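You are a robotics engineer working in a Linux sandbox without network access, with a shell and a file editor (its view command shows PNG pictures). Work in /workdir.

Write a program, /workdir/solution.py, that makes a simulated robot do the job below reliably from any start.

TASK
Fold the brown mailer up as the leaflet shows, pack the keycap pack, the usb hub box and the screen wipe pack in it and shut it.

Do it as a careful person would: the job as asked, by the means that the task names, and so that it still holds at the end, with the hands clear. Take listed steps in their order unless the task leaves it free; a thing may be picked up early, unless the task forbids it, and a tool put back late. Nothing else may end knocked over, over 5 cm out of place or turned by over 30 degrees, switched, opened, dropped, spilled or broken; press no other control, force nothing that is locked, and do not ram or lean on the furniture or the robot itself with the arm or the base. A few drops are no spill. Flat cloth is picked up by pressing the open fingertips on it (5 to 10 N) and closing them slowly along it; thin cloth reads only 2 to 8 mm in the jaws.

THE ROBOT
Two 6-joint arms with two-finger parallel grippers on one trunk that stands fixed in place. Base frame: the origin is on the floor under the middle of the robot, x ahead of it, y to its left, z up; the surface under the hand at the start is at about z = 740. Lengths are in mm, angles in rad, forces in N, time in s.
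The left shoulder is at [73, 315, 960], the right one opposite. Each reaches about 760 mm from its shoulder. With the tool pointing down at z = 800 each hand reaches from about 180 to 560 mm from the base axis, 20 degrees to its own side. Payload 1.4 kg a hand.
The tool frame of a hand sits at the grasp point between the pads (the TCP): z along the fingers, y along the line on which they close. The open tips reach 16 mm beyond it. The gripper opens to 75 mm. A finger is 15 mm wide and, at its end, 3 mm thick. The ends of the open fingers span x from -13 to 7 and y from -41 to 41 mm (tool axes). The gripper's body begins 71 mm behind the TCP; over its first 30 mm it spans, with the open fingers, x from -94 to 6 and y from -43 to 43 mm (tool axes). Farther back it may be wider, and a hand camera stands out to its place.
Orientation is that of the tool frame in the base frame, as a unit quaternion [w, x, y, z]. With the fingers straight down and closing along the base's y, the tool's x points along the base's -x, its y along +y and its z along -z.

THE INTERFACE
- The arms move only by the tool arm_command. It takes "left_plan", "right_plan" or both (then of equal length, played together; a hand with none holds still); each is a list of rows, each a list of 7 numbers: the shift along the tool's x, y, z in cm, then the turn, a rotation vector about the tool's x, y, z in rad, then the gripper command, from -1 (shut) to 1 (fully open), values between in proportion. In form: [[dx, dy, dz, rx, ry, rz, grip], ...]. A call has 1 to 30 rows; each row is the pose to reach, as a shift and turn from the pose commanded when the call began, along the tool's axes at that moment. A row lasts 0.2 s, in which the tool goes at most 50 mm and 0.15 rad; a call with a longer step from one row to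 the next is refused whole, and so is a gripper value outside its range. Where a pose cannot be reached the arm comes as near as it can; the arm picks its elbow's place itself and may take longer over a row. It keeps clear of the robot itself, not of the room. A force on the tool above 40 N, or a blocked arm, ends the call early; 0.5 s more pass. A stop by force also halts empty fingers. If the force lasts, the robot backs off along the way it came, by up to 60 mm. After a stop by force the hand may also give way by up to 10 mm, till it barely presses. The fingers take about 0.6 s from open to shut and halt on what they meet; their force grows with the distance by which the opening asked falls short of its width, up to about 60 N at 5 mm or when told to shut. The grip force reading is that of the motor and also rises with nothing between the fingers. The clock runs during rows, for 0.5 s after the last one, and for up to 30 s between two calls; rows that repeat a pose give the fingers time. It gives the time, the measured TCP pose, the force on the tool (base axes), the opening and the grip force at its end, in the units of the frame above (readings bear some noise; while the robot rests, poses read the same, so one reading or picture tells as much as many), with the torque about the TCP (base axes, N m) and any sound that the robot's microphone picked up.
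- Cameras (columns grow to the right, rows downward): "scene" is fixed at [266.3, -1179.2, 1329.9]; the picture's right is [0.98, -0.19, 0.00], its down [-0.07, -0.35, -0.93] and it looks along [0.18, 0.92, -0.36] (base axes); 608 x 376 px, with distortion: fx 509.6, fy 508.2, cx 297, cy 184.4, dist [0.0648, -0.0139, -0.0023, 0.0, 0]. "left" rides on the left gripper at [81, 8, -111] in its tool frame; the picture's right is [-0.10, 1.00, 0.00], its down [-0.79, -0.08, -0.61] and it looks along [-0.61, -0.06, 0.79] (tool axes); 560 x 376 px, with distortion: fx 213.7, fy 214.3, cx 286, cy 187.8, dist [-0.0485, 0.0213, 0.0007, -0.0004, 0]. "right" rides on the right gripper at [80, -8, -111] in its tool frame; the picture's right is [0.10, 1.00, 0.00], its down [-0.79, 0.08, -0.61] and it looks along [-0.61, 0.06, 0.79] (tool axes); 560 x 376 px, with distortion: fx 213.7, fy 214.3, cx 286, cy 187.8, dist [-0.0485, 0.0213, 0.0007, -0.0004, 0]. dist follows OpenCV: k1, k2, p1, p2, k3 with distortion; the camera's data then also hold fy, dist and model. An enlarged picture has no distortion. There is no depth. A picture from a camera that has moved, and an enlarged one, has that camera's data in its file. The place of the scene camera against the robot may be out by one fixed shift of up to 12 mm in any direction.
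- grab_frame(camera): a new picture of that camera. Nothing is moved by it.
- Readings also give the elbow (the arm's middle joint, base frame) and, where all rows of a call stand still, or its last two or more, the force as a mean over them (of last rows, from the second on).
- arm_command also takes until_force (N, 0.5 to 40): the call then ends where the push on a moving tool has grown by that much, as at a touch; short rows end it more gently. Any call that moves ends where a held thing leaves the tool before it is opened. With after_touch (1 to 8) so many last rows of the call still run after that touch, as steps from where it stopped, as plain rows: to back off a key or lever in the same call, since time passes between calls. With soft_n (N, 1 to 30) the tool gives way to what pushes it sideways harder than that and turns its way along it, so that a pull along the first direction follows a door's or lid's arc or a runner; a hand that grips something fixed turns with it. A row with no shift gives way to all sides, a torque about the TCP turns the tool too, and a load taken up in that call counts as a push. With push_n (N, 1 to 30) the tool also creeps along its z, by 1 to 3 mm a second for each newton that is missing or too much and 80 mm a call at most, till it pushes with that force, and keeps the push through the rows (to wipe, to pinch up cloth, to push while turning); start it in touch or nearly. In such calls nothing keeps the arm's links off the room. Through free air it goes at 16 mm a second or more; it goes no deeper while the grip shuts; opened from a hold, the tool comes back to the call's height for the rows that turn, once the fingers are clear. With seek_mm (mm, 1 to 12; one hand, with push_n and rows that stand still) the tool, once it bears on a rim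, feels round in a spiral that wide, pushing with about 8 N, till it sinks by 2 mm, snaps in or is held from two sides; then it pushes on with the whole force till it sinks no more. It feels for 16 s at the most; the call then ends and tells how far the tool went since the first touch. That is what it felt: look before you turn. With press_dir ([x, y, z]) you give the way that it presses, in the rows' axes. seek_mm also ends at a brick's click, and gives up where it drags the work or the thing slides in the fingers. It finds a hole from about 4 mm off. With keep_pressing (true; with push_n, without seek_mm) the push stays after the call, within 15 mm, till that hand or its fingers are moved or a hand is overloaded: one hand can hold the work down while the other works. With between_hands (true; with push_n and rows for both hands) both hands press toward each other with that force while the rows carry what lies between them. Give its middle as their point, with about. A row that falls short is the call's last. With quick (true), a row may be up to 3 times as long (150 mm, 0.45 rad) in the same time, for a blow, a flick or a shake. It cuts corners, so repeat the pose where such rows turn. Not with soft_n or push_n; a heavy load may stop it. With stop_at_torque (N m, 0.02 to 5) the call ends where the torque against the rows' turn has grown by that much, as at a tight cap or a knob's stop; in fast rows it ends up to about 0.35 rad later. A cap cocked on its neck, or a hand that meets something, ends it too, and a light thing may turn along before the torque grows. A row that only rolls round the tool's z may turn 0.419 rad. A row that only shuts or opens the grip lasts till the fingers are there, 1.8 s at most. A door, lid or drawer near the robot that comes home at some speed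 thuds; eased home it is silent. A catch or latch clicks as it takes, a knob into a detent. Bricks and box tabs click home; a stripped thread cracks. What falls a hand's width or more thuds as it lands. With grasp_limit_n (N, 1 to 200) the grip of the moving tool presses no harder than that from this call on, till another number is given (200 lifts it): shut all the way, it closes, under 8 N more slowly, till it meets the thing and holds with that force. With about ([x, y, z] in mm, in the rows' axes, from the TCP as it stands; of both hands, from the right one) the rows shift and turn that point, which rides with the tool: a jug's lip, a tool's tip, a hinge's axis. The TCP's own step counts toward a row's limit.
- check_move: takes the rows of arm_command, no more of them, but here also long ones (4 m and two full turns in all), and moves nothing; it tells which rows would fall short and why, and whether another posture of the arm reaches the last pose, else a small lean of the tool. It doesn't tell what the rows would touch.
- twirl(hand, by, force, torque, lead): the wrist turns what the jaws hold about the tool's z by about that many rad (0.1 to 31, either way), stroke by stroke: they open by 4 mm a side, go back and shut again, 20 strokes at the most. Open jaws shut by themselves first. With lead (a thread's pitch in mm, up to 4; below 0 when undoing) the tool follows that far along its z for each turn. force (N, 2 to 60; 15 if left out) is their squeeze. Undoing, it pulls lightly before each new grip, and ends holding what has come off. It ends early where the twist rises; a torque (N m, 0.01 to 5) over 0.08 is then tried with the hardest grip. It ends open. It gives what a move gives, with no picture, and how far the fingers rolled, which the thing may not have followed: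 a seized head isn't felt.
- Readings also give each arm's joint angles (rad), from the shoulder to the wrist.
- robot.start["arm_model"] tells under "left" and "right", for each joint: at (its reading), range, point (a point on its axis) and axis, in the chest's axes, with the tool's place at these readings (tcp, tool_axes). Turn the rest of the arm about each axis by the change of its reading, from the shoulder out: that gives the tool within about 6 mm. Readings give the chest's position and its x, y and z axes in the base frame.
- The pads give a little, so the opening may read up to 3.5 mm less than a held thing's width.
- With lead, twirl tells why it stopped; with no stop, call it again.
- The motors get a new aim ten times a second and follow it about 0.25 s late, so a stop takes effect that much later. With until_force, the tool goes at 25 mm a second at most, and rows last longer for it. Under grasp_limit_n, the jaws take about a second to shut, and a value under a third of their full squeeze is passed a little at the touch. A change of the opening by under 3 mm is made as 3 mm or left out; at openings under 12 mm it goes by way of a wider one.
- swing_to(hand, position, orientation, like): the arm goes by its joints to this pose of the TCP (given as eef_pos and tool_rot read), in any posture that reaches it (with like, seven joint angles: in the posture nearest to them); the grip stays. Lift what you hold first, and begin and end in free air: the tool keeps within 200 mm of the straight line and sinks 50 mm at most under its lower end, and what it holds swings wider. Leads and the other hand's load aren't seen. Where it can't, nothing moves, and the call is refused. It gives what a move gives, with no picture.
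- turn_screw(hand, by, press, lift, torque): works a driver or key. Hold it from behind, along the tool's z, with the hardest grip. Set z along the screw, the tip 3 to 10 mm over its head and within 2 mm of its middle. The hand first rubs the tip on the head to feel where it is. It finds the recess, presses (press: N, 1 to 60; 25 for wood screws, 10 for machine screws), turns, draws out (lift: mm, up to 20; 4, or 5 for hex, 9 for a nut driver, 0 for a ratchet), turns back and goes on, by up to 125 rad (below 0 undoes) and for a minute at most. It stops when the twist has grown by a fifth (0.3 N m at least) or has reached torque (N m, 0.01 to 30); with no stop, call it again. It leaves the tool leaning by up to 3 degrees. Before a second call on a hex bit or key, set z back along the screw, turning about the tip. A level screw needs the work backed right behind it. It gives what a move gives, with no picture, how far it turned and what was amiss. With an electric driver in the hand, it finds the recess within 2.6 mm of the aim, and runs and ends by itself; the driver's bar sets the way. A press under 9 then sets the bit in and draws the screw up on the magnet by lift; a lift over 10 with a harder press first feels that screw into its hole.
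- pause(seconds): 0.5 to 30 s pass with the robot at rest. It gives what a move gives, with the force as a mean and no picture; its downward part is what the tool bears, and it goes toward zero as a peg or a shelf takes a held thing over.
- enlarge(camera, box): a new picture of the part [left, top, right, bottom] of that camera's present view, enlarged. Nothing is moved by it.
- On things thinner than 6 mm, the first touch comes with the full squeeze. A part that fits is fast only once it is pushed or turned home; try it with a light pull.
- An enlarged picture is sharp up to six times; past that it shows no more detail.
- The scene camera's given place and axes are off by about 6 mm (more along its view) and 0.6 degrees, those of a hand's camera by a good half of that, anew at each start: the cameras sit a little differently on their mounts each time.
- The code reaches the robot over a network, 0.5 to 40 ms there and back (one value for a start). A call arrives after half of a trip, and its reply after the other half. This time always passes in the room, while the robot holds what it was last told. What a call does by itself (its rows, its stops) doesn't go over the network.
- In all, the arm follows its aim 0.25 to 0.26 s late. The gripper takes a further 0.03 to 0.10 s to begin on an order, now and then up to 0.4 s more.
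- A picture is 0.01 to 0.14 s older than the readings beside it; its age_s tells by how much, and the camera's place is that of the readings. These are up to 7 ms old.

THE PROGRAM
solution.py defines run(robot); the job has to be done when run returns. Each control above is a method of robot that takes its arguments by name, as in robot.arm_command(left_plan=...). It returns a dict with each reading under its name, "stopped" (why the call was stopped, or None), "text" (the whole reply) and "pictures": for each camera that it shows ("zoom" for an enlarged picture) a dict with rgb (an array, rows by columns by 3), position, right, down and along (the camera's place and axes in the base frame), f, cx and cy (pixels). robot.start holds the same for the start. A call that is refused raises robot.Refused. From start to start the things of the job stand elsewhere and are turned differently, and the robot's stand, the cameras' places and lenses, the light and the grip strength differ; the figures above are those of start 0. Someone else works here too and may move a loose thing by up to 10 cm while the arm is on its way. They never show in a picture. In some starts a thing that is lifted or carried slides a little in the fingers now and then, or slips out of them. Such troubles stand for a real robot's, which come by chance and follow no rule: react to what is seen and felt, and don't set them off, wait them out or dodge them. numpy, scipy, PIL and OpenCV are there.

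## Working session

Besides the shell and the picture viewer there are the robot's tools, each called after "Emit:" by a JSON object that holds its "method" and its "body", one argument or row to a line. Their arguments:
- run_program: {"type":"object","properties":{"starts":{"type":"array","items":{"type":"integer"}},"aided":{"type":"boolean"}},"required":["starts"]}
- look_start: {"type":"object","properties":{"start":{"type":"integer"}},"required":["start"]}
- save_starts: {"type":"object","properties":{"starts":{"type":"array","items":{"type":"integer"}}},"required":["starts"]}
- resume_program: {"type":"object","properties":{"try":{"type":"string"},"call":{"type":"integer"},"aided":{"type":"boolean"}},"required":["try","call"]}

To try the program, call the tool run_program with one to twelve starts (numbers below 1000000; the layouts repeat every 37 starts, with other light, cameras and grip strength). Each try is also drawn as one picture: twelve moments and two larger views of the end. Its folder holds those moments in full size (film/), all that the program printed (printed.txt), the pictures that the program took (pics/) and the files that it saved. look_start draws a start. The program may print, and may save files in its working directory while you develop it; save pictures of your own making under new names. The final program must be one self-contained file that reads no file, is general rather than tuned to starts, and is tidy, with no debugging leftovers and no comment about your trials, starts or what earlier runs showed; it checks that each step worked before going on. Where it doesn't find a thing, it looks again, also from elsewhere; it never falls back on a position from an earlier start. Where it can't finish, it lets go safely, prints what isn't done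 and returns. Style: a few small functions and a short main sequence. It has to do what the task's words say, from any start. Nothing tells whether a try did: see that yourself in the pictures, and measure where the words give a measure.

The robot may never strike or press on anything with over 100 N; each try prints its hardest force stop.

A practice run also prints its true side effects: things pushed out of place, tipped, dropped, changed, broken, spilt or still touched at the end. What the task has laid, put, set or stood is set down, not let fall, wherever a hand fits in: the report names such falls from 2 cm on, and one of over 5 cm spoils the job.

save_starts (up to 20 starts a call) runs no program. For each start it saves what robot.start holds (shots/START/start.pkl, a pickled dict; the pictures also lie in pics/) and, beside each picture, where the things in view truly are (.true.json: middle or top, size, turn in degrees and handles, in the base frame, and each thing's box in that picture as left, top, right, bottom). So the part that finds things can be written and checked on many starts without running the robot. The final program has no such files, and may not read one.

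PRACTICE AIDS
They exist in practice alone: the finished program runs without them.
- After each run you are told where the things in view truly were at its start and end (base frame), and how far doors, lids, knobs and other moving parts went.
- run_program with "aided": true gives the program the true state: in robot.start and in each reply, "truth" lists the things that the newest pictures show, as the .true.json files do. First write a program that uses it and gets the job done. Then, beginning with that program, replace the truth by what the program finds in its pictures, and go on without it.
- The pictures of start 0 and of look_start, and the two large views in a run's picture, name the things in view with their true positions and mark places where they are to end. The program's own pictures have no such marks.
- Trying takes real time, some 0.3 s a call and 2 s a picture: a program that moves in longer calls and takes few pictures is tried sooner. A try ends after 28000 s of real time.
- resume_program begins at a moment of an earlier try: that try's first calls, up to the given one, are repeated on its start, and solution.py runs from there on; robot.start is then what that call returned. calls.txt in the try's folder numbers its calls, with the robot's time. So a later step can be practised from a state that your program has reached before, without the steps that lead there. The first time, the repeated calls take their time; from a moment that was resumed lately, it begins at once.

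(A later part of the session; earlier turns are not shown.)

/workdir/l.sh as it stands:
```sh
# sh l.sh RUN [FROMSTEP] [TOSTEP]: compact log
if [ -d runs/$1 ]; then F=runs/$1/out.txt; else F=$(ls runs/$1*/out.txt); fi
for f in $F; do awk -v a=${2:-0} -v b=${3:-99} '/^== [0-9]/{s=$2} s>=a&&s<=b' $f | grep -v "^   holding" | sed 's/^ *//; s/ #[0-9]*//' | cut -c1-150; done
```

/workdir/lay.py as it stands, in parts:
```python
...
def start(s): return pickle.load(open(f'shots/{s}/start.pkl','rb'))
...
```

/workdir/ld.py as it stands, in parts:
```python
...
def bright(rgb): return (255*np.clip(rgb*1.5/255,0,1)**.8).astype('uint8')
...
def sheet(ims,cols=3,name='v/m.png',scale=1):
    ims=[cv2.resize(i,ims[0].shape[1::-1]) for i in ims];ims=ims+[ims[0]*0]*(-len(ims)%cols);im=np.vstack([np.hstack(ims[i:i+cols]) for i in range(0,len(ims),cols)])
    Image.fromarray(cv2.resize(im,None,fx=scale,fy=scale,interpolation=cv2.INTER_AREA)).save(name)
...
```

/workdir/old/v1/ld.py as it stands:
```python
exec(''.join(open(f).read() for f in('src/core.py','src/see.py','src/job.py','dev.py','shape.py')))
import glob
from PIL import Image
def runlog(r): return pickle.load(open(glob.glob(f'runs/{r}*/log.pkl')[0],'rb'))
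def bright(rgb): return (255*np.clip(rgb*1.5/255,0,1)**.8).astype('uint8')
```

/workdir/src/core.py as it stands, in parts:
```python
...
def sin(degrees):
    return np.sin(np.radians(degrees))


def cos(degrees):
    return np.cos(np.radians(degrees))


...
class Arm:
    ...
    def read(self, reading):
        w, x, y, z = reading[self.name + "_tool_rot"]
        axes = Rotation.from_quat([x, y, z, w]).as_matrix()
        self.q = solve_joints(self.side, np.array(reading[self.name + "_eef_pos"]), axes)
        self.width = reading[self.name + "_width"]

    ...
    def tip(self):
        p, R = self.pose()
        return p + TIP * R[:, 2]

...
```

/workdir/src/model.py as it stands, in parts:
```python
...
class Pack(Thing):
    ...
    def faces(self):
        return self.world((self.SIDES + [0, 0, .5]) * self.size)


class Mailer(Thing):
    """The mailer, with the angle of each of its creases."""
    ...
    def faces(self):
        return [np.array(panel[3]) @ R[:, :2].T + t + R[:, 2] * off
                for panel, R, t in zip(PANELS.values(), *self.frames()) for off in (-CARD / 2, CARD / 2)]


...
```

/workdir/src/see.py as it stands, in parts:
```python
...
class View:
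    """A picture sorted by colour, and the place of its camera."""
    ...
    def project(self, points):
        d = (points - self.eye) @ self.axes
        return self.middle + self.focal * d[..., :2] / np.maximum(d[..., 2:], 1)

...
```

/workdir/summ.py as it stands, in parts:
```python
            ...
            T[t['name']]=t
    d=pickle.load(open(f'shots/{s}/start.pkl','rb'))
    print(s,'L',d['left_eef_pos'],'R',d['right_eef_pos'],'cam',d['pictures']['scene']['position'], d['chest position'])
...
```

```bash
cd /workdir && sh l.sh 099_start9 0 1 | grep -v learn | tail -18;  sh l.sh 099_start9 12 12 | head; cat src/see.py
```

```text
== 0 find the things call 0 t=0
locate mailer True [336 -121 20] 
look 0 [336 -121 20] a=0.99 err[-11.1 10.8 -1.4]
locate screen True [285 -430 61] err[-13.7  11.7  -2.5]
locate usb hu True [547 143 39] err[-6.9 12.1  0.8]
locate keycap True [341 226 -84] err[-1.2 12.7 -3.6]
sites [334 0 20] [390 0 0] edge 200.0
== 1 set the packs aside call 40 t=46
== 12 pack the screen wipe pack call 496 t=920
look 0 [392 0 -1] a=0.98 err[-1.2 0.9 -0.2] F=90(89) B=89(90) Lid=-11(-13) T=63(62)
locate screen True [285 -430 62] err[5.1 0.2 0.8]
locate screen True [315 -513 62] err[ 3.3 -0.4 -1.3]
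== RETRY Refused('row 9 steps farther than a row can; nothing moved') ['put_in:1281', 'take:861', '<genexpr>:861', 'inspect:833', 'travel:648', 'trave
let_go L[-33 150 198]e[-1 -1 0]w0 R[-104 -436 33]e[-33 78 -107]w73 scr[-75 -514 8]64/0
let_go L[-33 150 198]e[0 0 0]w0 R[-103 -434 33]e[9 18 -137]w73
== FAIL Refused('row 1 steps farther than a row can; nothing moved') ['run:1515', 'attempt:1363', 'let_go:1487', 'let_go:1343', 'go:645', 'fine:1490',


# ------------------------------------------------------------------ seeing

FINGER_OUTLINE = np.array([(-30, 1.2, -11), (-7, .3, 16), (6, .2, 16.9), (6, 3.3, 18.3), (6, 8.2, -9.5), (6, 25.5, -51)])


def grown(mask, size):
    return cv2.dilate(np.uint8(mask), np.ones((size, size))) > 0


def shrunk(mask, size):
    return ~grown(~mask, size)


class View:
    """A picture sorted by colour, and the place of its camera."""

    def __init__(self, picture):
        self.focal = np.array([picture["f"], picture.get("fy", picture["f"])])
        self.middle = np.array([picture["cx"], picture["cy"]])
        u, _, vt = np.linalg.svd(np.array([picture["right"], picture["down"], picture["along"]]).T)
        self.eye, self.axes = np.array(picture["position"], float), u @ vt
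        lens = np.r_[np.c_[np.diag(self.focal), self.middle], [[0, 0, 1]]]
        maps = cv2.initUndistortRectifyMap(lens, np.array(picture.get("dist", np.zeros(5)), float), None, lens,
                                           picture["rgb"].shape[1::-1], cv2.CV_32F)
        rgb = cv2.remap(np.float32(picture["rgb"]) + 2, *maps, cv2.INTER_LINEAR, borderMode=cv2.BORDER_REPLICATE)
        self.sort_colours(cv2.GaussianBlur(rgb, (0, 0), .7))

    def sort_colours(self, rgb):
        plain = rgb[rgb[..., 0] < 1.22 * rgb[..., 2]]
        black, light = np.percentile(plain[:, 1], (8, 60))
        white = np.median(plain[plain[:, 1] >= light], 0)
        rgb = rgb * (white[1] / white)
        self.grey, vivid = rgb.mean(2), np.ptp(rgb, axis=2)
        rg, gb = np.log(rgb[..., 0] / rgb[..., 1]), np.log(rgb[..., 1] / rgb[..., 2])
        hues = {"brown": (rg + gb > .27) & (gb < 2.8 * rg), "yellow": (gb > .55) & (gb > 2.8 * rg) & (rg > 0),
                "green": (rg < -.22) & (gb > .05), "blue": (rg < -.15) & (gb < -.25)}
        cores = {name: shrunk(hue & (vivid > 8), 2) for name, hue in hues.items()}
        cores["brown"] &= ~grown(shrunk(cores["yellow"], 3), 9)
        strong = vivid > .45 * cv2.dilate(vivid, np.ones((7, 7)))
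        self.masks = {name: core | (grown(core, 5) & strong) for name, core in cores.items()}
        dark = (self.grey < 2.2 * black) & ~cores["brown"]
        self.masks["robot"] = grown(shrunk(dark, 6), 10)
        self.masks["brown"] |= dark & grown(cores["brown"], 9)
        self.background = ~np.any(list(self.masks.values()), 0)

    def card(self):
        """What is brown, but for small patches, such as the leaflet's drawings, and all that lies close to them."""
        _, labels, stats, _ = cv2.connectedComponentsWithStats(np.uint8(self.masks["brown"]))
        small = (stats[:, 4] > 25) & (stats[:, 4] < min(2500, .2 * stats[1:, 4].max(initial=0)))
        return self.masks["brown"] & ~self.masks["robot"] & ~grown(small[labels] & ~self.masks["robot"], 45)

    def project(self, points):
        d = (points - self.eye) @ self.axes
        return self.middle + self.focal * d[..., :2] / np.maximum(d[..., 2:], 1)

    def silhouette(self, faces):
        """How much of each pixel these polygons cover."""
        height, width = self.grey.shape
        canvas = np.zeros((2 * height, 2 * width), np.uint8)
        for face in faces:
            if ((face - self.eye) @ self.axes[:, 2]).min() < 10:
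                face = np.linspace(face, np.roll(face, -1, 0), 20, axis=1).reshape(-1, 3)
                face = face[(face - self.eye) @ self.axes[:, 2] > 10]
            if len(face):
                cv2.fillPoly(canvas, [np.int32(self.project(face) * 32 + 8.5)], 255, shift=4)
        return cv2.resize(canvas, (width, height), interpolation=cv2.INTER_AREA) / np.float32(255)


class Fit:
    """Fits the numbers of a model, which gives polygons for them, to what has one colour in some views."""

    def __init__(self, views, colour, model, expected, spreads):
        self.model, self.expected, self.spreads = model, np.array(expected, float), np.array(spreads, float)
        self.x, self.views = self.expected.copy(), views
        self.seen = [np.float32(view.card() if colour == "brown" else view.masks[colour]) for view in views]
        self.known = [seen + view.background for view, seen in zip(views, self.seen)]

    def misfit(self, x, coarse):
        faces, parts = self.model(x), [(x - self.expected) / self.spreads]
        for view, seen, known in zip(self.views, self.seen, self.known):
            image = (view.silhouette(faces) - seen) * known
            for _ in range(coarse):
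                image = cv2.pyrDown(image) * 1.4
            parts.append(image.ravel())
        return np.concatenate(parts)

    def scan(self, index, values):
        trials = [self.x]
        for value in values:
            trials.append(self.x.copy())
            trials[-1][index] = value
        self.x = min(trials, key=lambda x: np.square(self.misfit(x, 2)).sum())

    def refine(self, levels):
        for coarse in levels:
            steps = np.eye(len(self.x)) * .4 * 2 ** coarse
            slopes = np.array([self.misfit(self.x + step, coarse) - self.misfit(self.x - step, coarse) for step in steps])
            self.covariance = 4 * steps @ np.linalg.inv(slopes @ slopes.T) @ steps
            way = np.linalg.solve(slopes @ slopes.T, slopes @ self.misfit(self.x, coarse)) @ steps * 2
            self.x = min((self.x - share * way for share in (0, .5, 1, 2, 4)),
                         key=lambda x: np.square(self.misfit(x, coarse)).sum())
        return self.x

    def agreement(self):
        """The share of the model's outline along which the colour is seen to end, and the pixels that bear it out."""
        good = bad = 0
        for view, seen in zip(self.views, self.seen):
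            shape = view.silhouette(self.model(self.x)) > .5
            inner, outer = shrunk(shape, 5) & ~shrunk(shape, 7), grown(shape, 7) & ~grown(shape, 5)
            good += seen[inner].sum()
            bad += view.background[inner].sum() + seen[outer].sum()
        return good / (good + bad + 20)


def locate(thing, views):
    """Puts the thing where it best fits a patch of its colour on the table; tells whether there is one."""
    best = least = .7
    for view in views:
        _, _, stats, middles = cv2.connectedComponentsWithStats(np.uint8(view.masks[thing.colour]))
        for patch in 1 + np.argsort(-stats[1:, 4])[:3]:
            ray = view.axes @ np.r_[(middles[patch] - view.middle) / view.focal, 1]
            x, y, _ = view.eye + ray * (TABLE + 8 - view.eye[2]) / min(ray[2], -.01)
            area = view.silhouette(thing.moved((x, y, 0)).faces()).sum()
            if not (150 < x < 800 and abs(y) < 720 and .25 * area < stats[patch, 4] < 2.5 * area):
                continue
            fit = Fit([view], thing.colour, lambda place: thing.moved(place).faces(), (x, y, 0), (200, 200, 500))
            size = int(np.log2(area) / 2) - 2
            fit.refine([size] * 3)
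            fit.scan(2, range(-90, 90, 12))
            fit.refine(np.repeat(range(size, 0, -1), 2))
            if fit.agreement() > best:
                best = fit.agreement()
                thing.put(*fit.x)
    return best > least


def fit_mailer(mailer, views, creases):
    """Sees anew where the mailer stands, how its walls and lid lean, and how far these creases are folded."""
    folds = mailer.folds
    spreads = {name: .3 if folds["inner", LEFT] > 80 else 5 for name in ("front", "back") if folds[name] > 5}
    spreads.update({name: 4 for name, before in (("lid", "back"), ("tuck", "tuck")) if folds[before] > 30})
    spreads.update({("back ear", side): 5 for side in (LEFT, RIGHT) if folds["back"] > 60 > folds["back ear", side] + 50})
    spreads.update(dict.fromkeys(creases, 20))
    indices = [3 + list(spreads).index(name) for name in creases]
    for reach, levels in ((5, (3, 2)), (80, (5, 5, 4, 4, 4, 3, 3, 2))):
        fit = Fit(views, "brown", lambda x: mailer.moved(x[:3], folds={**folds, **dict(zip(spreads, x[3:]))}).faces(),
                  [*mailer.place, *map(folds.get, spreads)], [reach, reach, reach / 2, *spreads.values()])
        for some in (levels, (2, 1, 1)):
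            fit.scan(indices, product(range(0, 100, 23), repeat=len(indices)))
            for index in indices:
                fit.scan(index, range(-28, 120, 7))
            fit.refine(some)
        if fit.agreement() > .75:
            mailer.put(*fit.x[:3])
            return folds.update(zip(spreads, fit.x[3:]))
    raise Trouble("the mailer does not look as expected")


def is_packed(pack, mailer, view):
    """Whether the pack's colour is seen inside the box."""
    inside = mailer.world([(u, v, 15) for u, v in mirrored([(-50, 80), (50, 80)])])
    return (view.silhouette([inside]) * view.masks[pack.colour]).sum() > 150


def table_edge(views, farthest):
    """How far ahead the table begins: the last line across the views at which the ground changes in brightness."""
    xs = np.arange(200, max(farthest, 230), 2.0)
    grid = np.stack(np.broadcast_arrays(xs[:, None], np.arange(-240, 241, 4), TABLE), -1)
    ground = np.hstack([map_coordinates(np.where(shrunk(view.background, 5), np.log(view.grey), np.nan).T,
                                        view.project(grid).transpose(2, 0, 1), order=1, cval=np.nan) for view in views])
    rises = np.ma.masked_invalid(ground[4:] - ground[:-4])
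    return xs[:-4][(abs(np.ma.median(rises, 1).filled(0)) > .09) & (rises.count(1) > 20)].max(initial=xs[0])


def fit_mount(picture, p, R, width):
    """The hand camera's place and turn in the tool frame, from the outline of the open fingers."""
    view = View(picture)
    eye, axes = R.T @ (view.eye - p), R.T @ view.axes
    outline = FINGER_OUTLINE + [0, width / 2, 0]
    shares = [np.linspace(*s) for s in ((.1, .8, 6), (.15, .7, 5), (.4, .6, 5), (.15, .85, 8), (.1, .7, 10))]
    rim = np.array([(a + (b - a) * s, unit(b - a)) for a, b, some in zip(outline, outline[1:], shares) for s in some])
    points, along = np.vstack([rim, rim * [1, -1, 1]]).transpose(1, 0, 2)

    def pixels(nudge, where=points):
        view.eye, view.axes = eye + nudge[:3], rotation(nudge[3:] / 200) @ axes
        return view.project(where)
    nudge = np.zeros(6)
    for reach in (10, 6, 3, 2):
        out = unit((pixels(nudge, points + along / 5) - pixels(nudge))[:, ::-1] * np.repeat([(1, -1), (-1, 1)], len(rim), 0))
        found, rise = steepest_rise(np.log(view.grey + 8) * 50 if reach > 2 else view.grey, pixels(nudge), out, reach)
        nudge = least_squares(lambda x: np.r_[((pixels(x) - found) * out).sum(1)[rise > 6], x[:3] / 10, x[3:] / 4.7],
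                              nudge, loss="cauchy", f_scale=max(.5, reach / 5)).x
    return np.r_[eye + nudge[:3], rotvec(rotation(nudge[3:] / 200) @ axes)]


def steepest_rise(image, pixels, ways, reach):
    """Where the image rises most steeply within `reach` pixels along each way, and by how much."""
    steps = np.arange(-reach - 1, reach + 1.01, .25)
    values = map_coordinates(image.T, (pixels + steps[:, None, None] * ways).T, order=1, mode="nearest")
    rises, steps = values[:, 8:] - values[:, :-8], steps[4:-4]
    best = rises.max(1)
    weights = np.clip(rises - .6 * best[:, None], 0, None) * (abs(steps - steps[rises.argmax(1), None]) < 2) + 1e-9
    offsets = weights @ steps / weights.sum(1)
    return pixels + offsets[:, None] * ways, best * (abs(offsets) < reach - .3)
```

```bash
cd /workdir && cat > mv.py <<'E'
import pickle,glob,sys,numpy as np
for f in sorted(glob.glob('runs/0[789]*/log.pkl')+glob.glob('runs/1*/log.pkl')):
    if len(sys.argv)>1 and not f.startswith('runs/'+sys.argv[1]): continue
    d=pickle.load(open(f,'rb'))
    if '0' not in d['marks']: continue
    marks=sorted((m['n'],int(k)) for k,m in d['marks'].items())
    last={};o=[]
    for e in d['log']:
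        st=max([k for n,k in marks if n<e['n']],default=0)
        for nm in('brown mailer','screen wipe pack','usb hub box','keycap pack'):
            if nm in e['fresh']:
                c=np.array(e['T'][nm]['centre'][:2])
                if nm in last and np.linalg.norm(c-last[nm])>18 and (nm[0]!='b' or st not in(4,5,6)) and (nm[0]=='b' or abs(c[1])>100): o.append(f"{nm[:3]}@{st}#{e['n']}:{last[nm].astype(int)}>{c.astype(int)}")
                last[nm]=c
    print(f[5:-8],' '.join(o).replace('[ ','[').replace('  ',' '))
E
python3 mv.py
```

```text
077_start14 usb@4#64:[552 203]>[546 427]
077_start17 usb@3#71:[436 147]>[481 289] key@4#87:[249 213]>[302 312] bro@9#383:[372 -7]>[366 -29] bro@9#390:[366 -29]>[358 -4] bro@9#427:[373 -8]>[370 -34] bro@9#434:[370 -34]>[353  9] bro@9#445:[353  9]>[371 -8]
077_start22 scr@2#65:[393 -349]>[387 -377] usb@3#82:[451 283]>[477 304] key@4#98:[312 177]>[318 308] bro@10#454:[381 -18]>[363 -54] bro@10#465:[363 -54]>[380 -19] bro@10#481:[380 -18]>[369 -37]
077_start27 scr@2#65:[429 -260]>[502 -320] usb@2#77:[599 349]>[496 337] usb@4#93:[496 337]>[374 496] bro@10#496:[407 -28]>[400 -46]
079_start13 scr@4#70:[282 -236]>[349 -359] bro@10#378:[376  0]>[362 -23] bro@10#389:[362 -23]>[379  1] bro@10#406:[374  1]>[361 -26] bro@10#417:[361 -26]>[378 -1]
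079_start20 key@3#56:[674 283]>[570 284] key@3#65:[570 284]>[457 289] key@4#84:[457 289]>[410 356] bro@9#359:[358 -2]>[226 -142]
079_start22 scr@2#65:[393 -349]>[388 -376] usb@3#82:[451 283]>[481 305] key@4#98:[312 177]>[301 305]
079_start25 usb@3#65:[533 168]>[527 266] key@4#81:[276 275]>[285 332] bro@9#340:[359  6]>[369 111]
079_start28 usb@3#65:[397 313]>[399 375] key@3#77:[581 314]>[473 310] key@4#93:[473 310]>[525 316]
079_start3 key@4#64:[581 126]>[425 357] key@16#496:[425 357]>[463 432] bro@17#596:[386 -11]>[416 -24] bro@17#641:[416 -24]>[443 -45]
080_start13 scr@4#66:[282 -236]>[350 -358]
080_start17 usb@3#61:[436 147]>[498 291] key@4#77:[249 213]>[298 316] bro@7#216:[363 -9]>[389 -6]
080_start20 key@3#52:[674 283]>[567 285] key@4#72:[567 285]>[411 356] bro@13#431:[380 -6]>[309 -60] bro@13#441:[309 -60]>[362 -41] bro@13#454:[362 -41]>[374 -7] scr@14#464:[472 -356]>[447 -311] bro@17#605:[374 -7]>[395 80] usb@17#605:[375 -7]>[399 101] key@17#605:[380 46]>[405 140]
080_start22 scr@2#61:[393 -349]>[390 -376] usb@2#64:[451 283]>[395 266] usb@3#84:[395 266]>[336 325] key@4#100:[312 177]>[475 305] bro@7#237:[373 -15]>[395 -16]
080_start25 usb@3#61:[533 168]>[529 264] key@3#64:[276 275]>[341 287] key@4#83:[341 287]>[311 324] bro@7#251:[350  1]>[376  6]
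080_start3 key@4#63:[641 73]>[421 357] bro@7#191:[365 -3]>[399 -2] bro@10#345:[400 -6]>[411 -21]
084_start38 scr@2#61:[311 -206]>[359 -363] usb@3#78:[564 232]>[538 341] key@4#94:[330 350]>[334 399]
084_start39 usb@3#61:[361 228]>[296 309] key@4#77:[548 165]>[539 255] bro@7#229:[364 -12]>[397 -7]
084_start43 usb@2#53:[563 423]>[458 397]
084_start52 usb@4#61:[267 378]>[462 499] bro@7#212:[360 46]>[408 43] bro@15#610:[418 40]>[441 36] bro@15#654:[440 36]>[376 177] scr@15#654:[443 -12]>[386 130] usb@15#654:[441 33]>[377 173] key@15#654:[446 92]>[372 232] bro@15#666:[376 177]>[390 208] scr@15#666:[386 130]>[403 155] usb@15#666:[377 174]>[389 199] key@15#666:[372 232]>[382 262]
084_start63 key@4#60:[310 457]>[337 461] bro@7#180:[364 13]>[396  4]
084_start72 bro@7#162:[369  0]>[396 -1] key@14#492:[504 336]>[564 341]
086_start20 key@3#52:[674 283]>[565 286] key@4#72:[565 286]>[411 356]
086_start27 scr@2#61:[429 -260]>[503 -319] usb@2#73:[599 349]>[494 337] usb@4#89:[494 337]>[371 497]
086_start3 key@4#60:[581 126]>[420 357] bro@7#189:[372 -4]>[396 -4] usb@13#490:[545 299]>[489 230]
086_start38 scr@1#44:[311 -206]>[333 -255] scr@2#64:[333 -255]>[338 -364] usb@3#81:[564 232]>[536 340] key@4#97:[330 350]>[334 399] bro@7#225:[346  0]>[372 -3]
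086_start4 scr@3#61:[433 -243]>[464 -296] key@4#77:[344 385]>[345 549] bro@7#215:[356  9]>[381  6]
086_start43 usb@2#44:[563 423]>[656 406] usb@2#56:[656 406]>[551 389]
086_start52 usb@4#61:[267 378]>[463 498] bro@7#210:[385 44]>[405 44]
086_start7 scr@4#60:[348 -188]>[357 -369] bro@9#441:[387 -9]>[399  5]
099_start10 scr@4#60:[345 -249]>[319 -326] bro@7#232:[368 -22]>[393 -23]
099_start11 scr@2#61:[540 -187]>[530 -263] usb@4#77:[390 382]>[382 443]
099_start12 scr@2#61:[330 -285]>[327 -310] usb@4#77:[489 207]>[527 274] bro@7#226:[352 11]>[382  9]
099_start16 bro@7#252:[354  4]>[379  1] scr@12#513:[273 -367]>[239 -430]
099_start5 scr@4#60:[330 -261]>[308 -290] bro@7#179:[364 10]>[388 10] scr@12#454:[308 -290]>[253 -280]
099_start7 scr@4#60:[348 -188]>[357 -368] key@14#535:[426 543]>[490 487]
099_start8 scr@4#64:[261 -370]>[357 -364] bro@7#183:[371 -3]>[394 -1]
099_start9 usb@3#61:[554 131]>[546 291] key@3#71:[342 213]>[326 295] bro@7#244:[368 -12]>[394 -9] scr@12#508:[299 -442]>[333 -524]
```

```bash
cd /workdir && cat dry.py; grep -l -E "slipped|thud|not gripped" runs/0[789]*/out.txt; grep -h -E "thud|slipped" runs/0[789]*/out.txt | cut -c1-150 | head
```

```text
# python3 dry.py 'starts' FIRST LAST : kinematic dry run with collision margins
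import sys,inspect as insp
exec(open('ld.py').read())
import json,os
def truth(s):
    T={}
    for c in['scene','left','right']:
        for t in json.load(open(f'shots/{s}/pics/000_{c}.true.json'))['things']: T[t['name']]=t
    return T
TR=[];rows={1:[],-1:[]};adv=Arm.advance
def advance(s,aim):
    r=adv(s,aim);rows[s.side].append((s.wanted,aim));p,R=chain(s.side,r[0])[:2];TR.append(min([p[0]+R[0]@CAMERA-20*abs(R[0,1])-168 if (p+R@CAMERA)[2]<915 else 99]+[(p+R@c)[0]-168 for c in product((6,-94),(-45,45),(-71,-120)) if (p+R@c)[2]<915]));return r
Arm.advance=advance
eas=Arm.eased;EASE=[]
def eased(s,aim):
    r=eas(s,aim);EASE.append(np.degrees(np.linalg.norm(rotvec(r.axes@aim.axes.T))));return r
Arm.eased=eased
def panel_gap(Z,m):
    R,t=m.frames();best=(99,'','')
    for k,X in Z.items():
        if k=='finger' and not FAST: X=X[np.tile(_F[:,2]<-12,2)]
        for i,(n,pn) in enumerate(PANELS.items()):
            L=(X[:,:3]-t[i])@R[i];O=np.float32(pn[3]);near=(abs(L[:,2])<X[:,3]+8)&(L[:,:2]>O.min(0)-45).all(1)&(L[:,:2]<O.max(0)+45).all(1)
            for l,r in zip(L[near],X[near,3]):
                g=np.hypot(max(0,-cv2.pointPolygonTest(O,(l[0],l[1]),True)),l[2])-r-1.5
                if g<best[0]: best=(round(g),k,n)
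    return best
class Fake:
    Refused=KeyError
    def reading(s):
        r=dict(text='click'*any(f.f_code.co_name=='press' for f,_ in traceback.walk_stack(sys._getframe())),stopped=None)
        for a in b.arms:
            p,R=chain(a.side,a.wanted)[:2];q=Rotation.from_matrix(R).as_quat();w=a.aim.width
            if w==0 and any(f.f_code.co_name=='holding' for f,_ in traceback.walk_stack(sys._getframe())): w=2
            if w==0 and (a.load or any(f.f_code.co_name=='take' for f,_ in traceback.walk_stack(sys._getframe()))): w=CUR.size[1]
            r.update({a.name+'_eef_pos':p,a.name+'_tool_rot':[q[3],*q[:3]],a.name+'_width':w})
        return r
    def arm_command(s,**k):
        global FAST
        n=max(map(len,rows.values()));W={};fs=[];f=sys._getframe(1)
        while f: fs.append((f.f_code.co_name,f.f_lineno));f=f.f_back
        FAST='travel' in dict(fs)
        def bad(k,v,*x):
            if k not in W or v<W[k][0]: W[k]=(round(float(v),2),*x)
        for i in sorted(set(range(0,n,max(1,n//8)))|{n-1}) if ON else []:
            Z={}
            for a in b.arms:
                sd=a.side;q,aim=rows[sd][i] if rows[sd] else (a.wanted,a.aim);Z[sd]=spheres(sd,solve_joints(sd,aim.tip-TIP*aim.axes[:,2],aim.axes),aim.width)
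                if not rows[sd]: continue
                if joint_room(q)<.07: bad('room%d'%sd,joint_room(q),q.round(2).tolist(),i)
                for nm,X in Z[sd].items():
                    z=(X[:,2]-X[:,3]).min()-740
                    if nm!='finger' and z<20: bad('table',z,sd,nm)
                    g=(np.hypot(np.clip(X[:,0]-130,0,None),np.clip(abs(X[:,2]-870)-22,0,None))-X[:,3]).min()
                    if nm!='upper' and g<15: bad('platform',g,sd,nm)
                if len(sys.argv)>4: continue
                g=panel_gap(Z[sd],b.mailer)
                if g[0]<4 and (FAST or g[1]!='finger'): bad('panel',*g,sd,i)
            g=gap(Z[1],Z[-1])
            if g[0]<20: bad('arms',*g,i)
        if ON and TR and min(TR)<25: bad('trunk',min(TR))
        if ON and EASE and max(EASE)>1: bad('ease',-max(EASE),I(EASE))
        TR.clear();EASE.clear()
        ln=[f'{a}:{l}' for a,l in fs if a not in('go','play','travel','follow','<module>','<lambda>')][:3]
        if W and str(ln) not in SEEN: SEEN.add(str(ln));print(' ',*ln,n,W)
        rows[1].clear();rows[-1].clear();return s.reading()
    def pause(s,**k): return s.reading()
    def grab_frame(s,**k): return s.start
Hand.view=Hand.calibrate=lambda h:None
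def look(job,*c,hands=(),place=LOOKOUT):
    job.travel({h:[h.at(*place,frame=Thing(*np.clip(job.mailer.place,(290,-40,-8),(420,130,12))))] for h in hands or job.arms})
    for k in c:
        if k[0]=='outer': job.mailer.folds[k]=20
    if 'tuck' in c: job.mailer.folds['lid']=-13;job.mailer.folds['tuck']=60
    return [0]
def is_packed(p,m,v): p.k=getattr(p,'k',0)+1;return p.k>1
Job.look=look
def locate(th,views):
    if not th.place.any(): t=T.get(th.name) or T['brown mailer'];th.put(*t['centre'][:2],t['yaw']+90*(th.name=='mailer'))
    return True
def table_edge(v,f): return 336 if st in(27,28) else 286 if st in(6,7,14,20,29,30,34) else 240 if st in (0,2,10,11,19,21,22,31,32,35,36) else 200
for st in eval(sys.argv[1]):
    SEEN=set();T=truth(st);S=Fake();S.start=pickle.load(open(f'shots/{st}/start.pkl','rb'));b=Job(S);print('start',st)
    for i,(name,step,*args) in list(enumerate(steps(b)))[:int(sys.argv[3])+1]:
        ON=i>=int(sys.argv[2]);CUR=args and args[0];p0=getattr(CUR,'place',None)
        if i==5 and os.environ.get('SITE'): b.site=np.array(eval(os.environ['SITE']),float);b.mailer.put(*b.site)
        try: step(b,*args)
        except Trouble as e: print('  TROUBLE',name,e,[f'{f.name}:{f.lineno}' for f in traceback.extract_tb(e.__traceback__)]);break
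        if ON and p0 is not None and abs(CUR.place-p0)[:2].max()>1: print('  moved',CUR.name,I(p0),I(CUR.place))
```

```bash
cd /workdir && cat > pk.py <<'E'
import glob,re,sys
for f in sorted(glob.glob('runs/%s*/out.txt'%sys.argv[1])):
    s=0;o={};tip={};pk={}
    for l in open(f):
        m=re.match(r'== (\d+) ',l)
        if m: s=int(m[1])
        for m in re.finditer(r'([LR])\[(-?\d+) (-?\d+) (-?\d+)\]e',l): tip[m[1]]=list(map(int,m.groups()[1:]))
        for m in re.finditer(r'(scr|usb|key)\[(-?\d+) (-?\d+) (-?\d+)\](-?\d+)/(\d+)',l): pk[m[1]]=list(map(int,m.groups()[1:]))
        if s in(12,13,14) and l.strip().startswith('release'):
            n=['scr','usb','key'][s-12];t=tip['RLL'[s-12]];p=pk[n];o[n]=f"{n} du={p[0]-t[0]} u={p[0]} v={p[1]} z={p[2]} {p[3]}/{p[4]}"
    if o: print(f[5:-8],' | '.join(o.values()))
E
python3 pk.py 08[046]; python3 pk.py 099; sh l.sh 099_start12 15 15; sh l.sh 099_start12 4 4 | head -20
```

```text
080_start13 key du=-70 u=-77 v=305 z=9 -60/0
080_start17 key du=160 u=151 v=422 z=9 -75/0
080_start20 key du=-108 u=-117 v=304 z=9 20/0
080_start22 key du=-107 u=-116 v=348 z=9 28/0
080_start25 key du=-190 u=-200 v=316 z=9 -27/0
084_start52 scr du=-1 u=2 v=-36 z=11 1/0 | usb du=-5 u=-1 v=8 z=12 1/0 | key du=-5 u=-1 v=57 z=12 2/0
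084_start63 scr du=-5 u=0 v=-37 z=11 1/0 | usb du=-7 u=-4 v=5 z=12 0/0 | key du=-7 u=-3 v=48 z=12 2/0
084_start72 scr du=6 u=9 v=-36 z=11 1/0 | usb du=0 u=2 v=4 z=12 0/0 | key du=-2 u=0 v=45 z=12 1/0
086_start20 scr du=3 u=6 v=-39 z=11 1/0 | usb du=4 u=7 v=6 z=12 2/0 | key du=0 u=6 v=46 z=12 3/0
086_start3 scr du=1 u=5 v=-36 z=11 1/0 | usb du=5 u=3 v=14 z=12 2/0 | key du=0 u=5 v=53 z=12 0/0
086_start38 scr du=7 u=11 v=-39 z=11 1/0 | usb du=3 u=7 v=9 z=12 1/0 | key du=3 u=7 v=49 z=12 0/0
086_start4 scr du=8 u=10 v=-36 z=11 2/0 | usb du=3 u=7 v=7 z=12 2/0 | key du=-1 u=4 v=48 z=12 2/0
086_start43 scr du=4 u=8 v=-36 z=11 2/0 | usb du=6 u=12 v=4 z=12 2/0 | key du=3 u=7 v=50 z=12 3/0
086_start52 scr du=-3 u=1 v=-35 z=11 2/0 | usb du=-6 u=0 v=6 z=12 1/0 | key du=0 u=4 v=45 z=12 1/0
099_start10 scr du=-1 u=2 v=-38 z=11 1/0 | usb du=-5 u=-2 v=8 z=12 -1/0 | key du=-6 u=-1 v=50 z=12 2/0
099_start11 scr du=5 u=8 v=-34 z=11 1/0 | usb du=5 u=8 v=10 z=12 1/0 | key du=5 u=7 v=48 z=12 -1/0
099_start12 scr du=-1 u=4 v=-39 z=11 1/0 | usb du=-8 u=-5 v=5 z=12 0/0 | key du=-8 u=-4 v=47 z=12 2/0
099_start16 scr du=1 u=5 v=-38 z=11 1/0 | usb du=0 u=3 v=5 z=12 1/0 | key du=0 u=5 v=48 z=12 -1/0
099_start7 scr du=1 u=5 v=-36 z=11 0/0 | usb du=-4 u=0 v=7 z=12 0/0 | key du=-5 u=0 v=48 z=12 0/0
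099_start8 scr du=-3 u=1 v=-38 z=11 1/0 | usb du=-8 u=-4 v=2 z=12 0/0 | key du=-4 u=1 v=53 z=12 -1/0
== 15 shut the lid call 597 t=1076
look 0 [389 -1 0] a=0.98 err[1.9 0.6 0.1] B=90(91) Lid=-13(-14) T=63(62)
look l [390 -1 0] a=0.96 err[2.4 0.6 0.4] B=90(90) Lid=-13(-14)
lower_lid L[89 16 219]e[-1 1 -1]w46 R[-13 -94 65]e[-2 -2 -5]w0
lower_lid L[-35 14 82]e[0 -1 -1]w46 B=91 Lid=66 T=108
lower_lid L[-32 12 79]e[13 -3 5]w49 F=90 Lid=81 T=98
lower_lid L[-43 17 98]e[3 2 0]w49 Lid=80
shut L[-31 18 81]e[-1 3 12]w20f18 Lid=81 rw=94 T=97 usb[-7 -8 12]3/0
wait L[-31 18 81]e[-1 3 12]w20 B=90 Lid=82 rw=97 T=96 scr[5 -50 11]3/0 usb[-8 -5 12]3/0
shut L[-28 18 107]e[2 3 -2]w20 rw=96
look 0 [390 -1 0] a=0.97 err[ 2.1 0.3 -0.2] F=90(89) B=90(90) Lid=83(82) T=88(96)
== RETRY Trouble('the lid stands open') ['shut:1327']
let_go L[-25 221 181]e[1 -1 0]w20 R[-23 -181 128]e[-5 -1 -2]w0 M[-2 0 0] F=89
let_go L[-26 221 181]e[1 -1 0]w20
let_go L[-27 221 181]e[0 0 0]w20 R[-27 -225 179]e[-2 -2 1]w20
let_go
look 0 [388 -1 0] a=0.98 err[0.5 0.4 0.1] F=90(89) Lid=81(82) T=94(96)
look 0 [388 -1 0] a=0.98 err[0.5 0.5 0.2] T=95(96)
look l [388 -2 0] a=0.95 err[ 1. -0.5 0.3] B=90(90) Lid=82(82) T=95(96)
shut L[-33 18 66]e[-3 3 -3]w19 R[-13 -91 66]e[-2 0 -4]w0 M[-1 1 0] Lid=92 T=88
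wait
shut L[-31 15 107]e[-1 0 -2]w19
look 0 [390 -1 -1] a=0.97 err[ 2.3 0.4 -0.3] F=90(89) Lid=91(92) T=90(88)
== END call 664 t=1196
== 4 raise the lid call 74 t=97
look 0 [269 22 -1] a=0.99 err[0.3 0.5 0. ]
! 84 right hand out of reach, approached as far as the arm can: row 2 (row 2: the arm would meet the robot's body; short by 40.0 mm and 0.122 rad)
== RETRY Trouble('a move fell short') ['raise_back:1014', '__enter__:141', 'holding:705']
! 86 right hand out of reach, approached as far as the arm can: row 1 (row 1: the arm would meet the robot's body; short by 88.0 mm and 0.279 rad)
let_go L[-9 151 201]e[0 0 0]w0 R[-9 -36 5]e[-4 -1 -1]w0f10
let_go L[-8 151 201]e[0 0 0]w0 R[-11 -52 140]e[-3 -15 -30]w20 M[-9 -10 0]
let_go R[-13 -53 140]e[-4 -16 -30]w20
look 0 [260 10 0] a=0.99 err[ 0.4 -1.6 0.6]
look 0 [260 10 0] a=0.99 err[ 0.3 -1.7 0.7]
slide L[26 112 11]e[-4 2 -3]w0 R[27 -112 11]e[-3 -2 -3]w0 M[0 2 -1]
slide L[56 126 6]e[4 2 0]w0 R[58 -97 6]e[4 -1 0]w0 M[19 13 0]
slide L[60 120 50]e[8 -4 4]w0 R[61 -96 50]e[8 1 4]w0
look 0 [282 22 0] a=0.99 err[ 2.4 -1.2 0.5]
look l [282 21 0] a=0.98 err[ 2.4 -1.2 0.5]
pry L[197 93 32]e[1 2 1]w65 R[-9 -36 2]e[-4 -1 -4]w0
pry L[195 94 6]e[0 4 0]w65f10 M[-2 1 0]
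pry L[187 89 7]e[0 2 1]w66
pry L[186 89 6]e[0 2 1]w66
pry L[133 88 108]e[-3 2 -2]w66 B=39 lw=9 Lid=13
```

```bash
cd /workdir && cat > wg.py <<'E'
import pickle,glob,sys,numpy as np
for f in sorted(sum((glob.glob('runs/%s*/log.pkl'%a) for a in sys.argv[1:]),[])):
    d=pickle.load(open(f,'rb'))['marks']
    if '16' not in d: continue
    L=[e for e in pickle.load(open(f,'rb'))['log'] if e['n']>d['15']['n']];T=L[1]['T'];m=T['brown mailer'];a=np.radians(m['yaw']+90)
    v=[round(float((np.array(T[k]['centre'][:2])-m['centre'][:2])@[-np.sin(a),np.cos(a)])) for k in('screen wipe pack','usb hub box','keycap pack')]
    E=d['16']['T']
    print(f[5:-8],'w',[round(T['%s lid wing'%s]['now']) for s in('right','left')],'T',round(T['tuck flap']['now']),'v',v,'edges',v[0]-25,v[2]+22.5,'end',[round(E[k]['now']) for k in('lid','tuck flap','right lid wing','left lid wing','right wall top','left wall top')])
E
python3 wg.py 084 086 099; python3 - <<'E'
import json
for s in (17,15,26,13,16):
    for c in ('scene','left','right'):
        T={t['name']:t for t in json.load(open(f'shots/{s}/pics/000_{c}.true.json'))['things']}
        if 'leaflet' in T: print(s,{k:v for k,v in T['leaflet'].items() if k not in('box','name')},T.get('brown mailer',{}).get('centre'),T.get('brown mailer',{}).get('yaw'));break
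E
```

```text
084_start63 w [88, 92] T 51 v [-53, -8, 49] edges -78 71.5 end [92, 88, 89, 92, 90, 90]
084_start72 w [91, 92] T 53 v [-52, -6, 44] edges -77 66.5 end [92, 88, 91, 92, 89, 90]
086_start20 w [92, 92] T 63 v [-53, -8, 47] edges -78 69.5 end [92, 88, 90, 92, 88, 91]
086_start3 w [90, 91] T 61 v [-50, -4, 53] edges -75 75.5 end [92, 88, 90, 91, 90, 91]
086_start38 w [91, 91] T 64 v [-47, -3, 49] edges -72 71.5 end [92, 88, 91, 91, 90, 86]
086_start4 w [94, 92] T 58 v [-49, -4, 47] edges -74 69.5 end [92, 88, 94, 92, 91, 89]
086_start43 w [92, 91] T 61 v [-51, -6, 49] edges -76 71.5 end [91, 88, 92, 91, 90, 90]
086_start52 w [94, 92] T 55 v [-51, -6, 44] edges -76 66.5 end [92, 88, 94, 92, 90, 90]
099_start10 w [91, 91] T 62 v [-50, -6, 50] edges -75 72.5 end [92, 88, 91, 91, 91, 91]
099_start11 w [90, 92] T 61 v [-49, -4, 47] edges -74 69.5 end [92, 88, 90, 92, 89, 90]
099_start12 w [93, 93] T 62 v [-52, -8, 48] edges -77 70.5 end [92, 88, 93, 93, 86, 86]
099_start16 w [92, 92] T 63 v [-48, -3, 49] edges -73 71.5 end [92, 88, 92, 92, 90, 90]
099_start7 w [91, 92] T 65 v [-49, -3, 47] edges -74 69.5 end [92, 88, 91, 92, 91, 90]
099_start8 w [91, 91] T 64 v [-51, -6, 54] edges -76 76.5 end [92, 88, 91, 91, 86, 91]
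```

```bash
cd /workdir && cat ld.py | head -20; ls *.py | tr '\n' ' '; grep -l -i "stand\|leaflet" *.py | tr '\n' ' '; python3 - <<'E'
import json
exec(open('ld.py').read())
for s in range(37):
    T={}
    for c in ('scene','left','right'):
        T.update({t['name']:t for t in json.load(open(f'shots/{s}/pics/000_{c}.true.json'))['things']})
    m=T['brown mailer'];M=Mailer(*m['centre'][:2],m['yaw']+90);far=np.vstack(M.faces())[:,0].max()
    if far<600 or s in(17,15,26,13,16): print(s,M.place,round(far),T.get('leaflet',{}).get('centre'))
E
```

```text
for _f in('src/core.py','src/model.py','src/see.py','src/job.py','src/steps.py','dev.py','shape.py'): exec(compile(open(_f).read(),_f,'exec'))
import glob
from PIL import Image
def runlog(r): return pickle.load(open((glob.glob(f'runs/{r}/log.pkl')+glob.glob(f'runs/{r}*/log.pkl'))[0],'rb'))
def bright(rgb): return (255*np.clip(rgb*1.5/255,0,1)**.8).astype('uint8')
def pic(l): return {**l['pic'],'rgb':cv2.imdecode(l['pic']['rgb'],1)}
def sheet(ims,cols=3,name='v/m.png',scale=1):
    ims=[cv2.resize(i,ims[0].shape[1::-1]) for i in ims];ims=ims+[ims[0]*0]*(-len(ims)%cols);im=np.vstack([np.hstack(ims[i:i+cols]) for i in range(0,len(ims),cols)])
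    Image.fromarray(cv2.resize(im,None,fx=scale,fy=scale,interpolation=cv2.INTER_AREA)).save(name)
def getview(l):
    b=loads(l['state']);h=b.hand(1 if l['cam']=='left' else -1);b.robot=types.SimpleNamespace(grab_frame=lambda camera:{'pictures':{camera:pic(l)}});return h.view(),b,h
def resid(v,faces,colour='brown'):
    f=Fit([v],colour,None,[0],[1]);s=v.silhouette(faces);seen=f.seen[0];k=f.known[0]
    im=np.stack([seen,.5*(seen+s),s],2)*.6+.4*((seen+s)>0)[...,None]*abs(seen-s)[...,None]*np.stack([seen,0*s,s],2)
    im=np.where(k[...,None]>0,im,.2+.1*s[...,None]);return np.uint8(im*255)
c1.py c2.py c3.py c4.py c5.py ctl0.py dev.py dry.py ds.py e.py ed.py fisher.py lay.py ld.py lib0.py mont.py mv.py o.py opt.py p1.py p2.py pk.py shape.py solution.py summ.py t1.py t10.py t11.py t12.py t13.py t14.py t15.py t16.py t17.py t18.py t19.py t2.py t20.py t21.py t22.py t3.py t4.py t5.py t6.py t7.py t8.py t9.py vis0.py wg.py x.py x0.py x1.py x2.py x3.py x4.py x5.py x6.py x7.py x8.py xa.py solution.py 3 [285. -14.  -8.] 576 None
12 [264.  27.   1.] 551 None
13 [252. 142. -18.] 541 None
15 [367. 189. -12.] 658 None
16 [339.  23. -32.] 614 None
17 [ 300. -132.   20.] 588 None
18 [319. 189. -32.] 594 None
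23 [244.  30.  -2.] 532 None
26 [299. 115.  -2.] 587 None
33 [302.  63. -14.] 593 None
```

```bash
cd /workdir && cat > o2.py <<'E'
exec(open('ld.py').read())
import json
ims=[]
for s in eval(sys.argv[1]):
    T={}
    for c in ('scene','left','right'): T.update({t['name']:t for t in json.load(open(f'shots/{s}/pics/000_{c}.true.json'))['things']})
    p=pickle.load(open(f'shots/{s}/start.pkl','rb'))['pictures']['scene'];v=View(p)
    xs=np.arange(900,150,-2.5);ys=np.arange(600,-600,-2.5);G=np.stack(np.broadcast_arrays(xs[:,None],ys,740.),-1);px=np.float32(v.project(G))
    im=bright(cv2.remap(p['rgb'],px[...,0],px[...,1],cv2.INTER_LINEAR)).copy()
    m=T['brown mailer'];M=Mailer(*m['centre'][:2],m['yaw']+90);x,y,t=M.place
    fs=np.clip((np.vstack(M.faces())[:,0].max()-290,y,t),(288,0,0),(360,130,20))+(12,0,0)
    for f in Mailer(*fs).faces(): cv2.polylines(im,[np.int32(np.c_[(600-f[:,1])/2.5,(900-f[:,0])/2.5])],True,(255,0,0))
    cv2.putText(im,str(s),(5,20),0,.7,(0,255,0),2);ims.append(im)
sheet(ims,3)
E
python3 o2.py "13,23,12,3,17,26"
```

```text
(no output)
```

View /workdir/v/m.png

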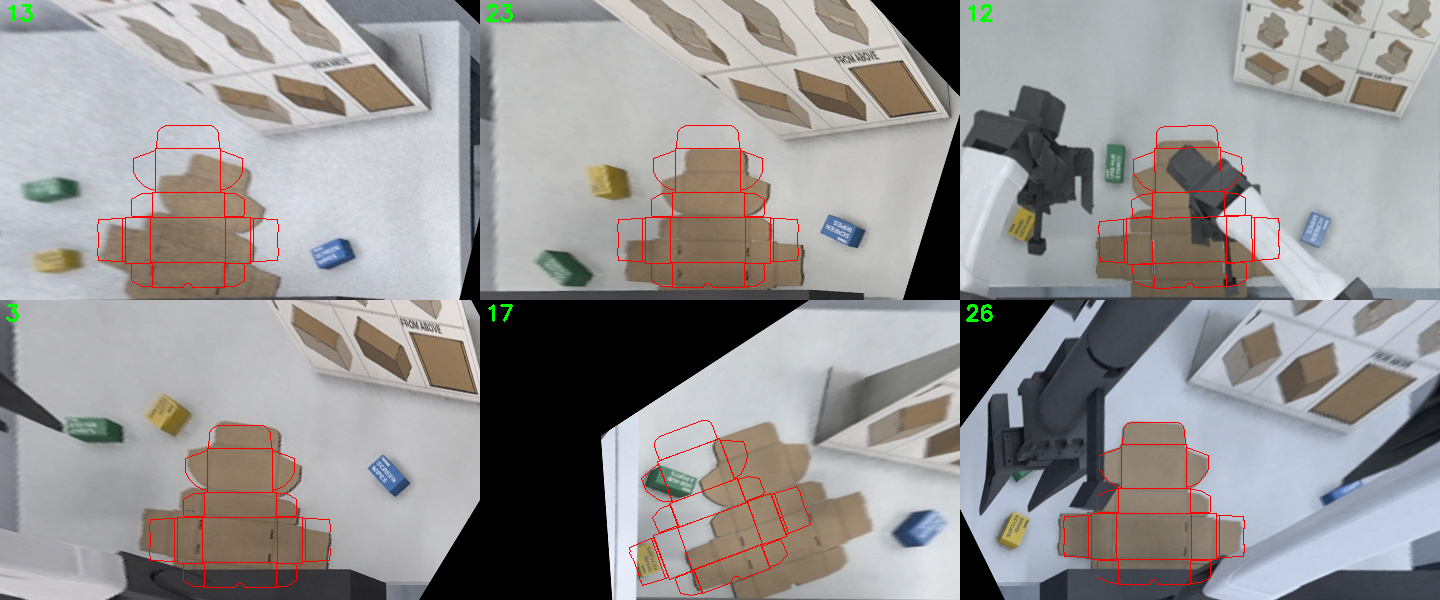

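```bash
cd /workdir && sed -i "s/o.append(f\"{nm\[:3\]}@{st}#{e\['n'\]}:/o.append(f\"{nm[:3]}@{st}#{last[nm,0]}-{e['n']}:/; s/last\[nm\]=c/last[nm]=c;last[nm,0]=e['n']/" mv.py && python3 mv.py | grep -oE "(scr|usb|key)@1[2-6]#[0-9-]+:[^>]*>[^]]*]" | head -12; cat shape.py ed.py
```

```text
key@16#492-496:[425 357]>[463 432]
scr@14#460-464:[472 -356]>[447 -311]
scr@15#632-654:[443 -12]>[386 130]
usb@15#632-654:[441 33]>[377 173]
key@15#632-654:[446 92]>[372 232]
scr@15#657-666:[386 130]>[403 155]
usb@15#657-666:[377 174]>[389 199]
key@15#657-666:[372 232]>[382 262]
key@14#488-492:[504 336]>[564 341]
usb@13#487-490:[545 299]>[489 230]
scr@12#509-513:[273 -367]>[239 -430]
scr@12#450-454:[308 -290]>[253 -280]
def _grid(lo,hi,d=12): return np.stack(np.meshgrid(*[np.linspace(a,b,int(abs(b-a)/d)+2) for a,b in zip(lo,hi)]),-1).reshape(-1,3)
_F=np.array([(x,y,z) for z in np.linspace(16,-62,14) for x in np.linspace(np.interp(-z,[-16,28,51,62],[-7,-45,-90,-90]),6,int(3+(16-z)/9)) for y in(0,np.interp(-z,[-16,10,51],[3,8,25])*(1 if x>-20 else .5))])
_RAIL=_grid((-92,-46,-88),(4,46,-68))
def spheres(side,q,w):
    p,R,P,A=chain(side,q);T=lambda X,r:np.c_[p+X@R.T,np.full(len(X),r)];L=lambda a,b,r,n=8:np.c_[np.linspace(a,b,n),np.full(n,r)]
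    f=_F+[0,w/2,0];d=unit(P[3]-P[2]);up=np.cross(d,A[2]);k=P[2]+60*(up*.971+d*.238)+45*d
    return dict(finger=T(np.vstack([f,f*[1,-1,1]]),0),rail=T(_RAIL,2),motor=L(P[4],P[4]+50*R[:,2],33,4),knob=L(P[4]+45*A[4],P[4]+75*A[4],35,3),wrist=np.vstack([L(P[3],P[4],33,4),L(P[3]-15*A[3],P[3]+15*A[3],33,2)]),
      cam=np.vstack([T(np.linspace([-15,0,-115],[81,8*side,-120],8),7),T(np.array([[90,8*side,-122.]]),19)]),fore=np.vstack([L(k,P[3],30,10),L(P[2],k,38,3)]),upper=L(P[1],P[2],40,10))
def gap(A,B):
    from scipy.spatial.distance import cdist
    return min(((cdist(a[:,:3],b[:,:3])-a[:,3:]-b[:,3]).min(),i,j) for i,a in A.items() for j,b in B.items() if 'upper' not in(i,j))
import glob
def rep(a,b,n=1):
    hit=[f for f in glob.glob('src/*.py')+['dev.py'] if a in open(f).read()]
    assert len(hit)==1,(a[:60],hit)
    s=open(hit[0]).read();assert n==0 or s.count(a)==n,(a[:60],s.count(a));open(hit[0],'w').write(s.replace(a,b))
def fn(name,text):
    """replace a top-level function or a method by text"""
    import ast
    hit=[]
    for f in glob.glob('src/*.py'):
        t=ast.parse(open(f).read())
        for n in t.body:
            for m,full in [(n,getattr(n,'name',''))]+([(m,n.name+'.'+getattr(m,'name','')) for m in n.body] if isinstance(n,ast.ClassDef) else []):
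                if full==name: hit.append((f,min([m.lineno]+[d.lineno for d in m.decorator_list]),m.end_lineno))
    assert len(hit)==1,(name,hit)
    f,a,b=hit[0];L=open(f).read().split('\n');L[a-1:b]=text.strip('\n').split('\n') if text else [];open(f,'w').write('\n'.join(L))
```

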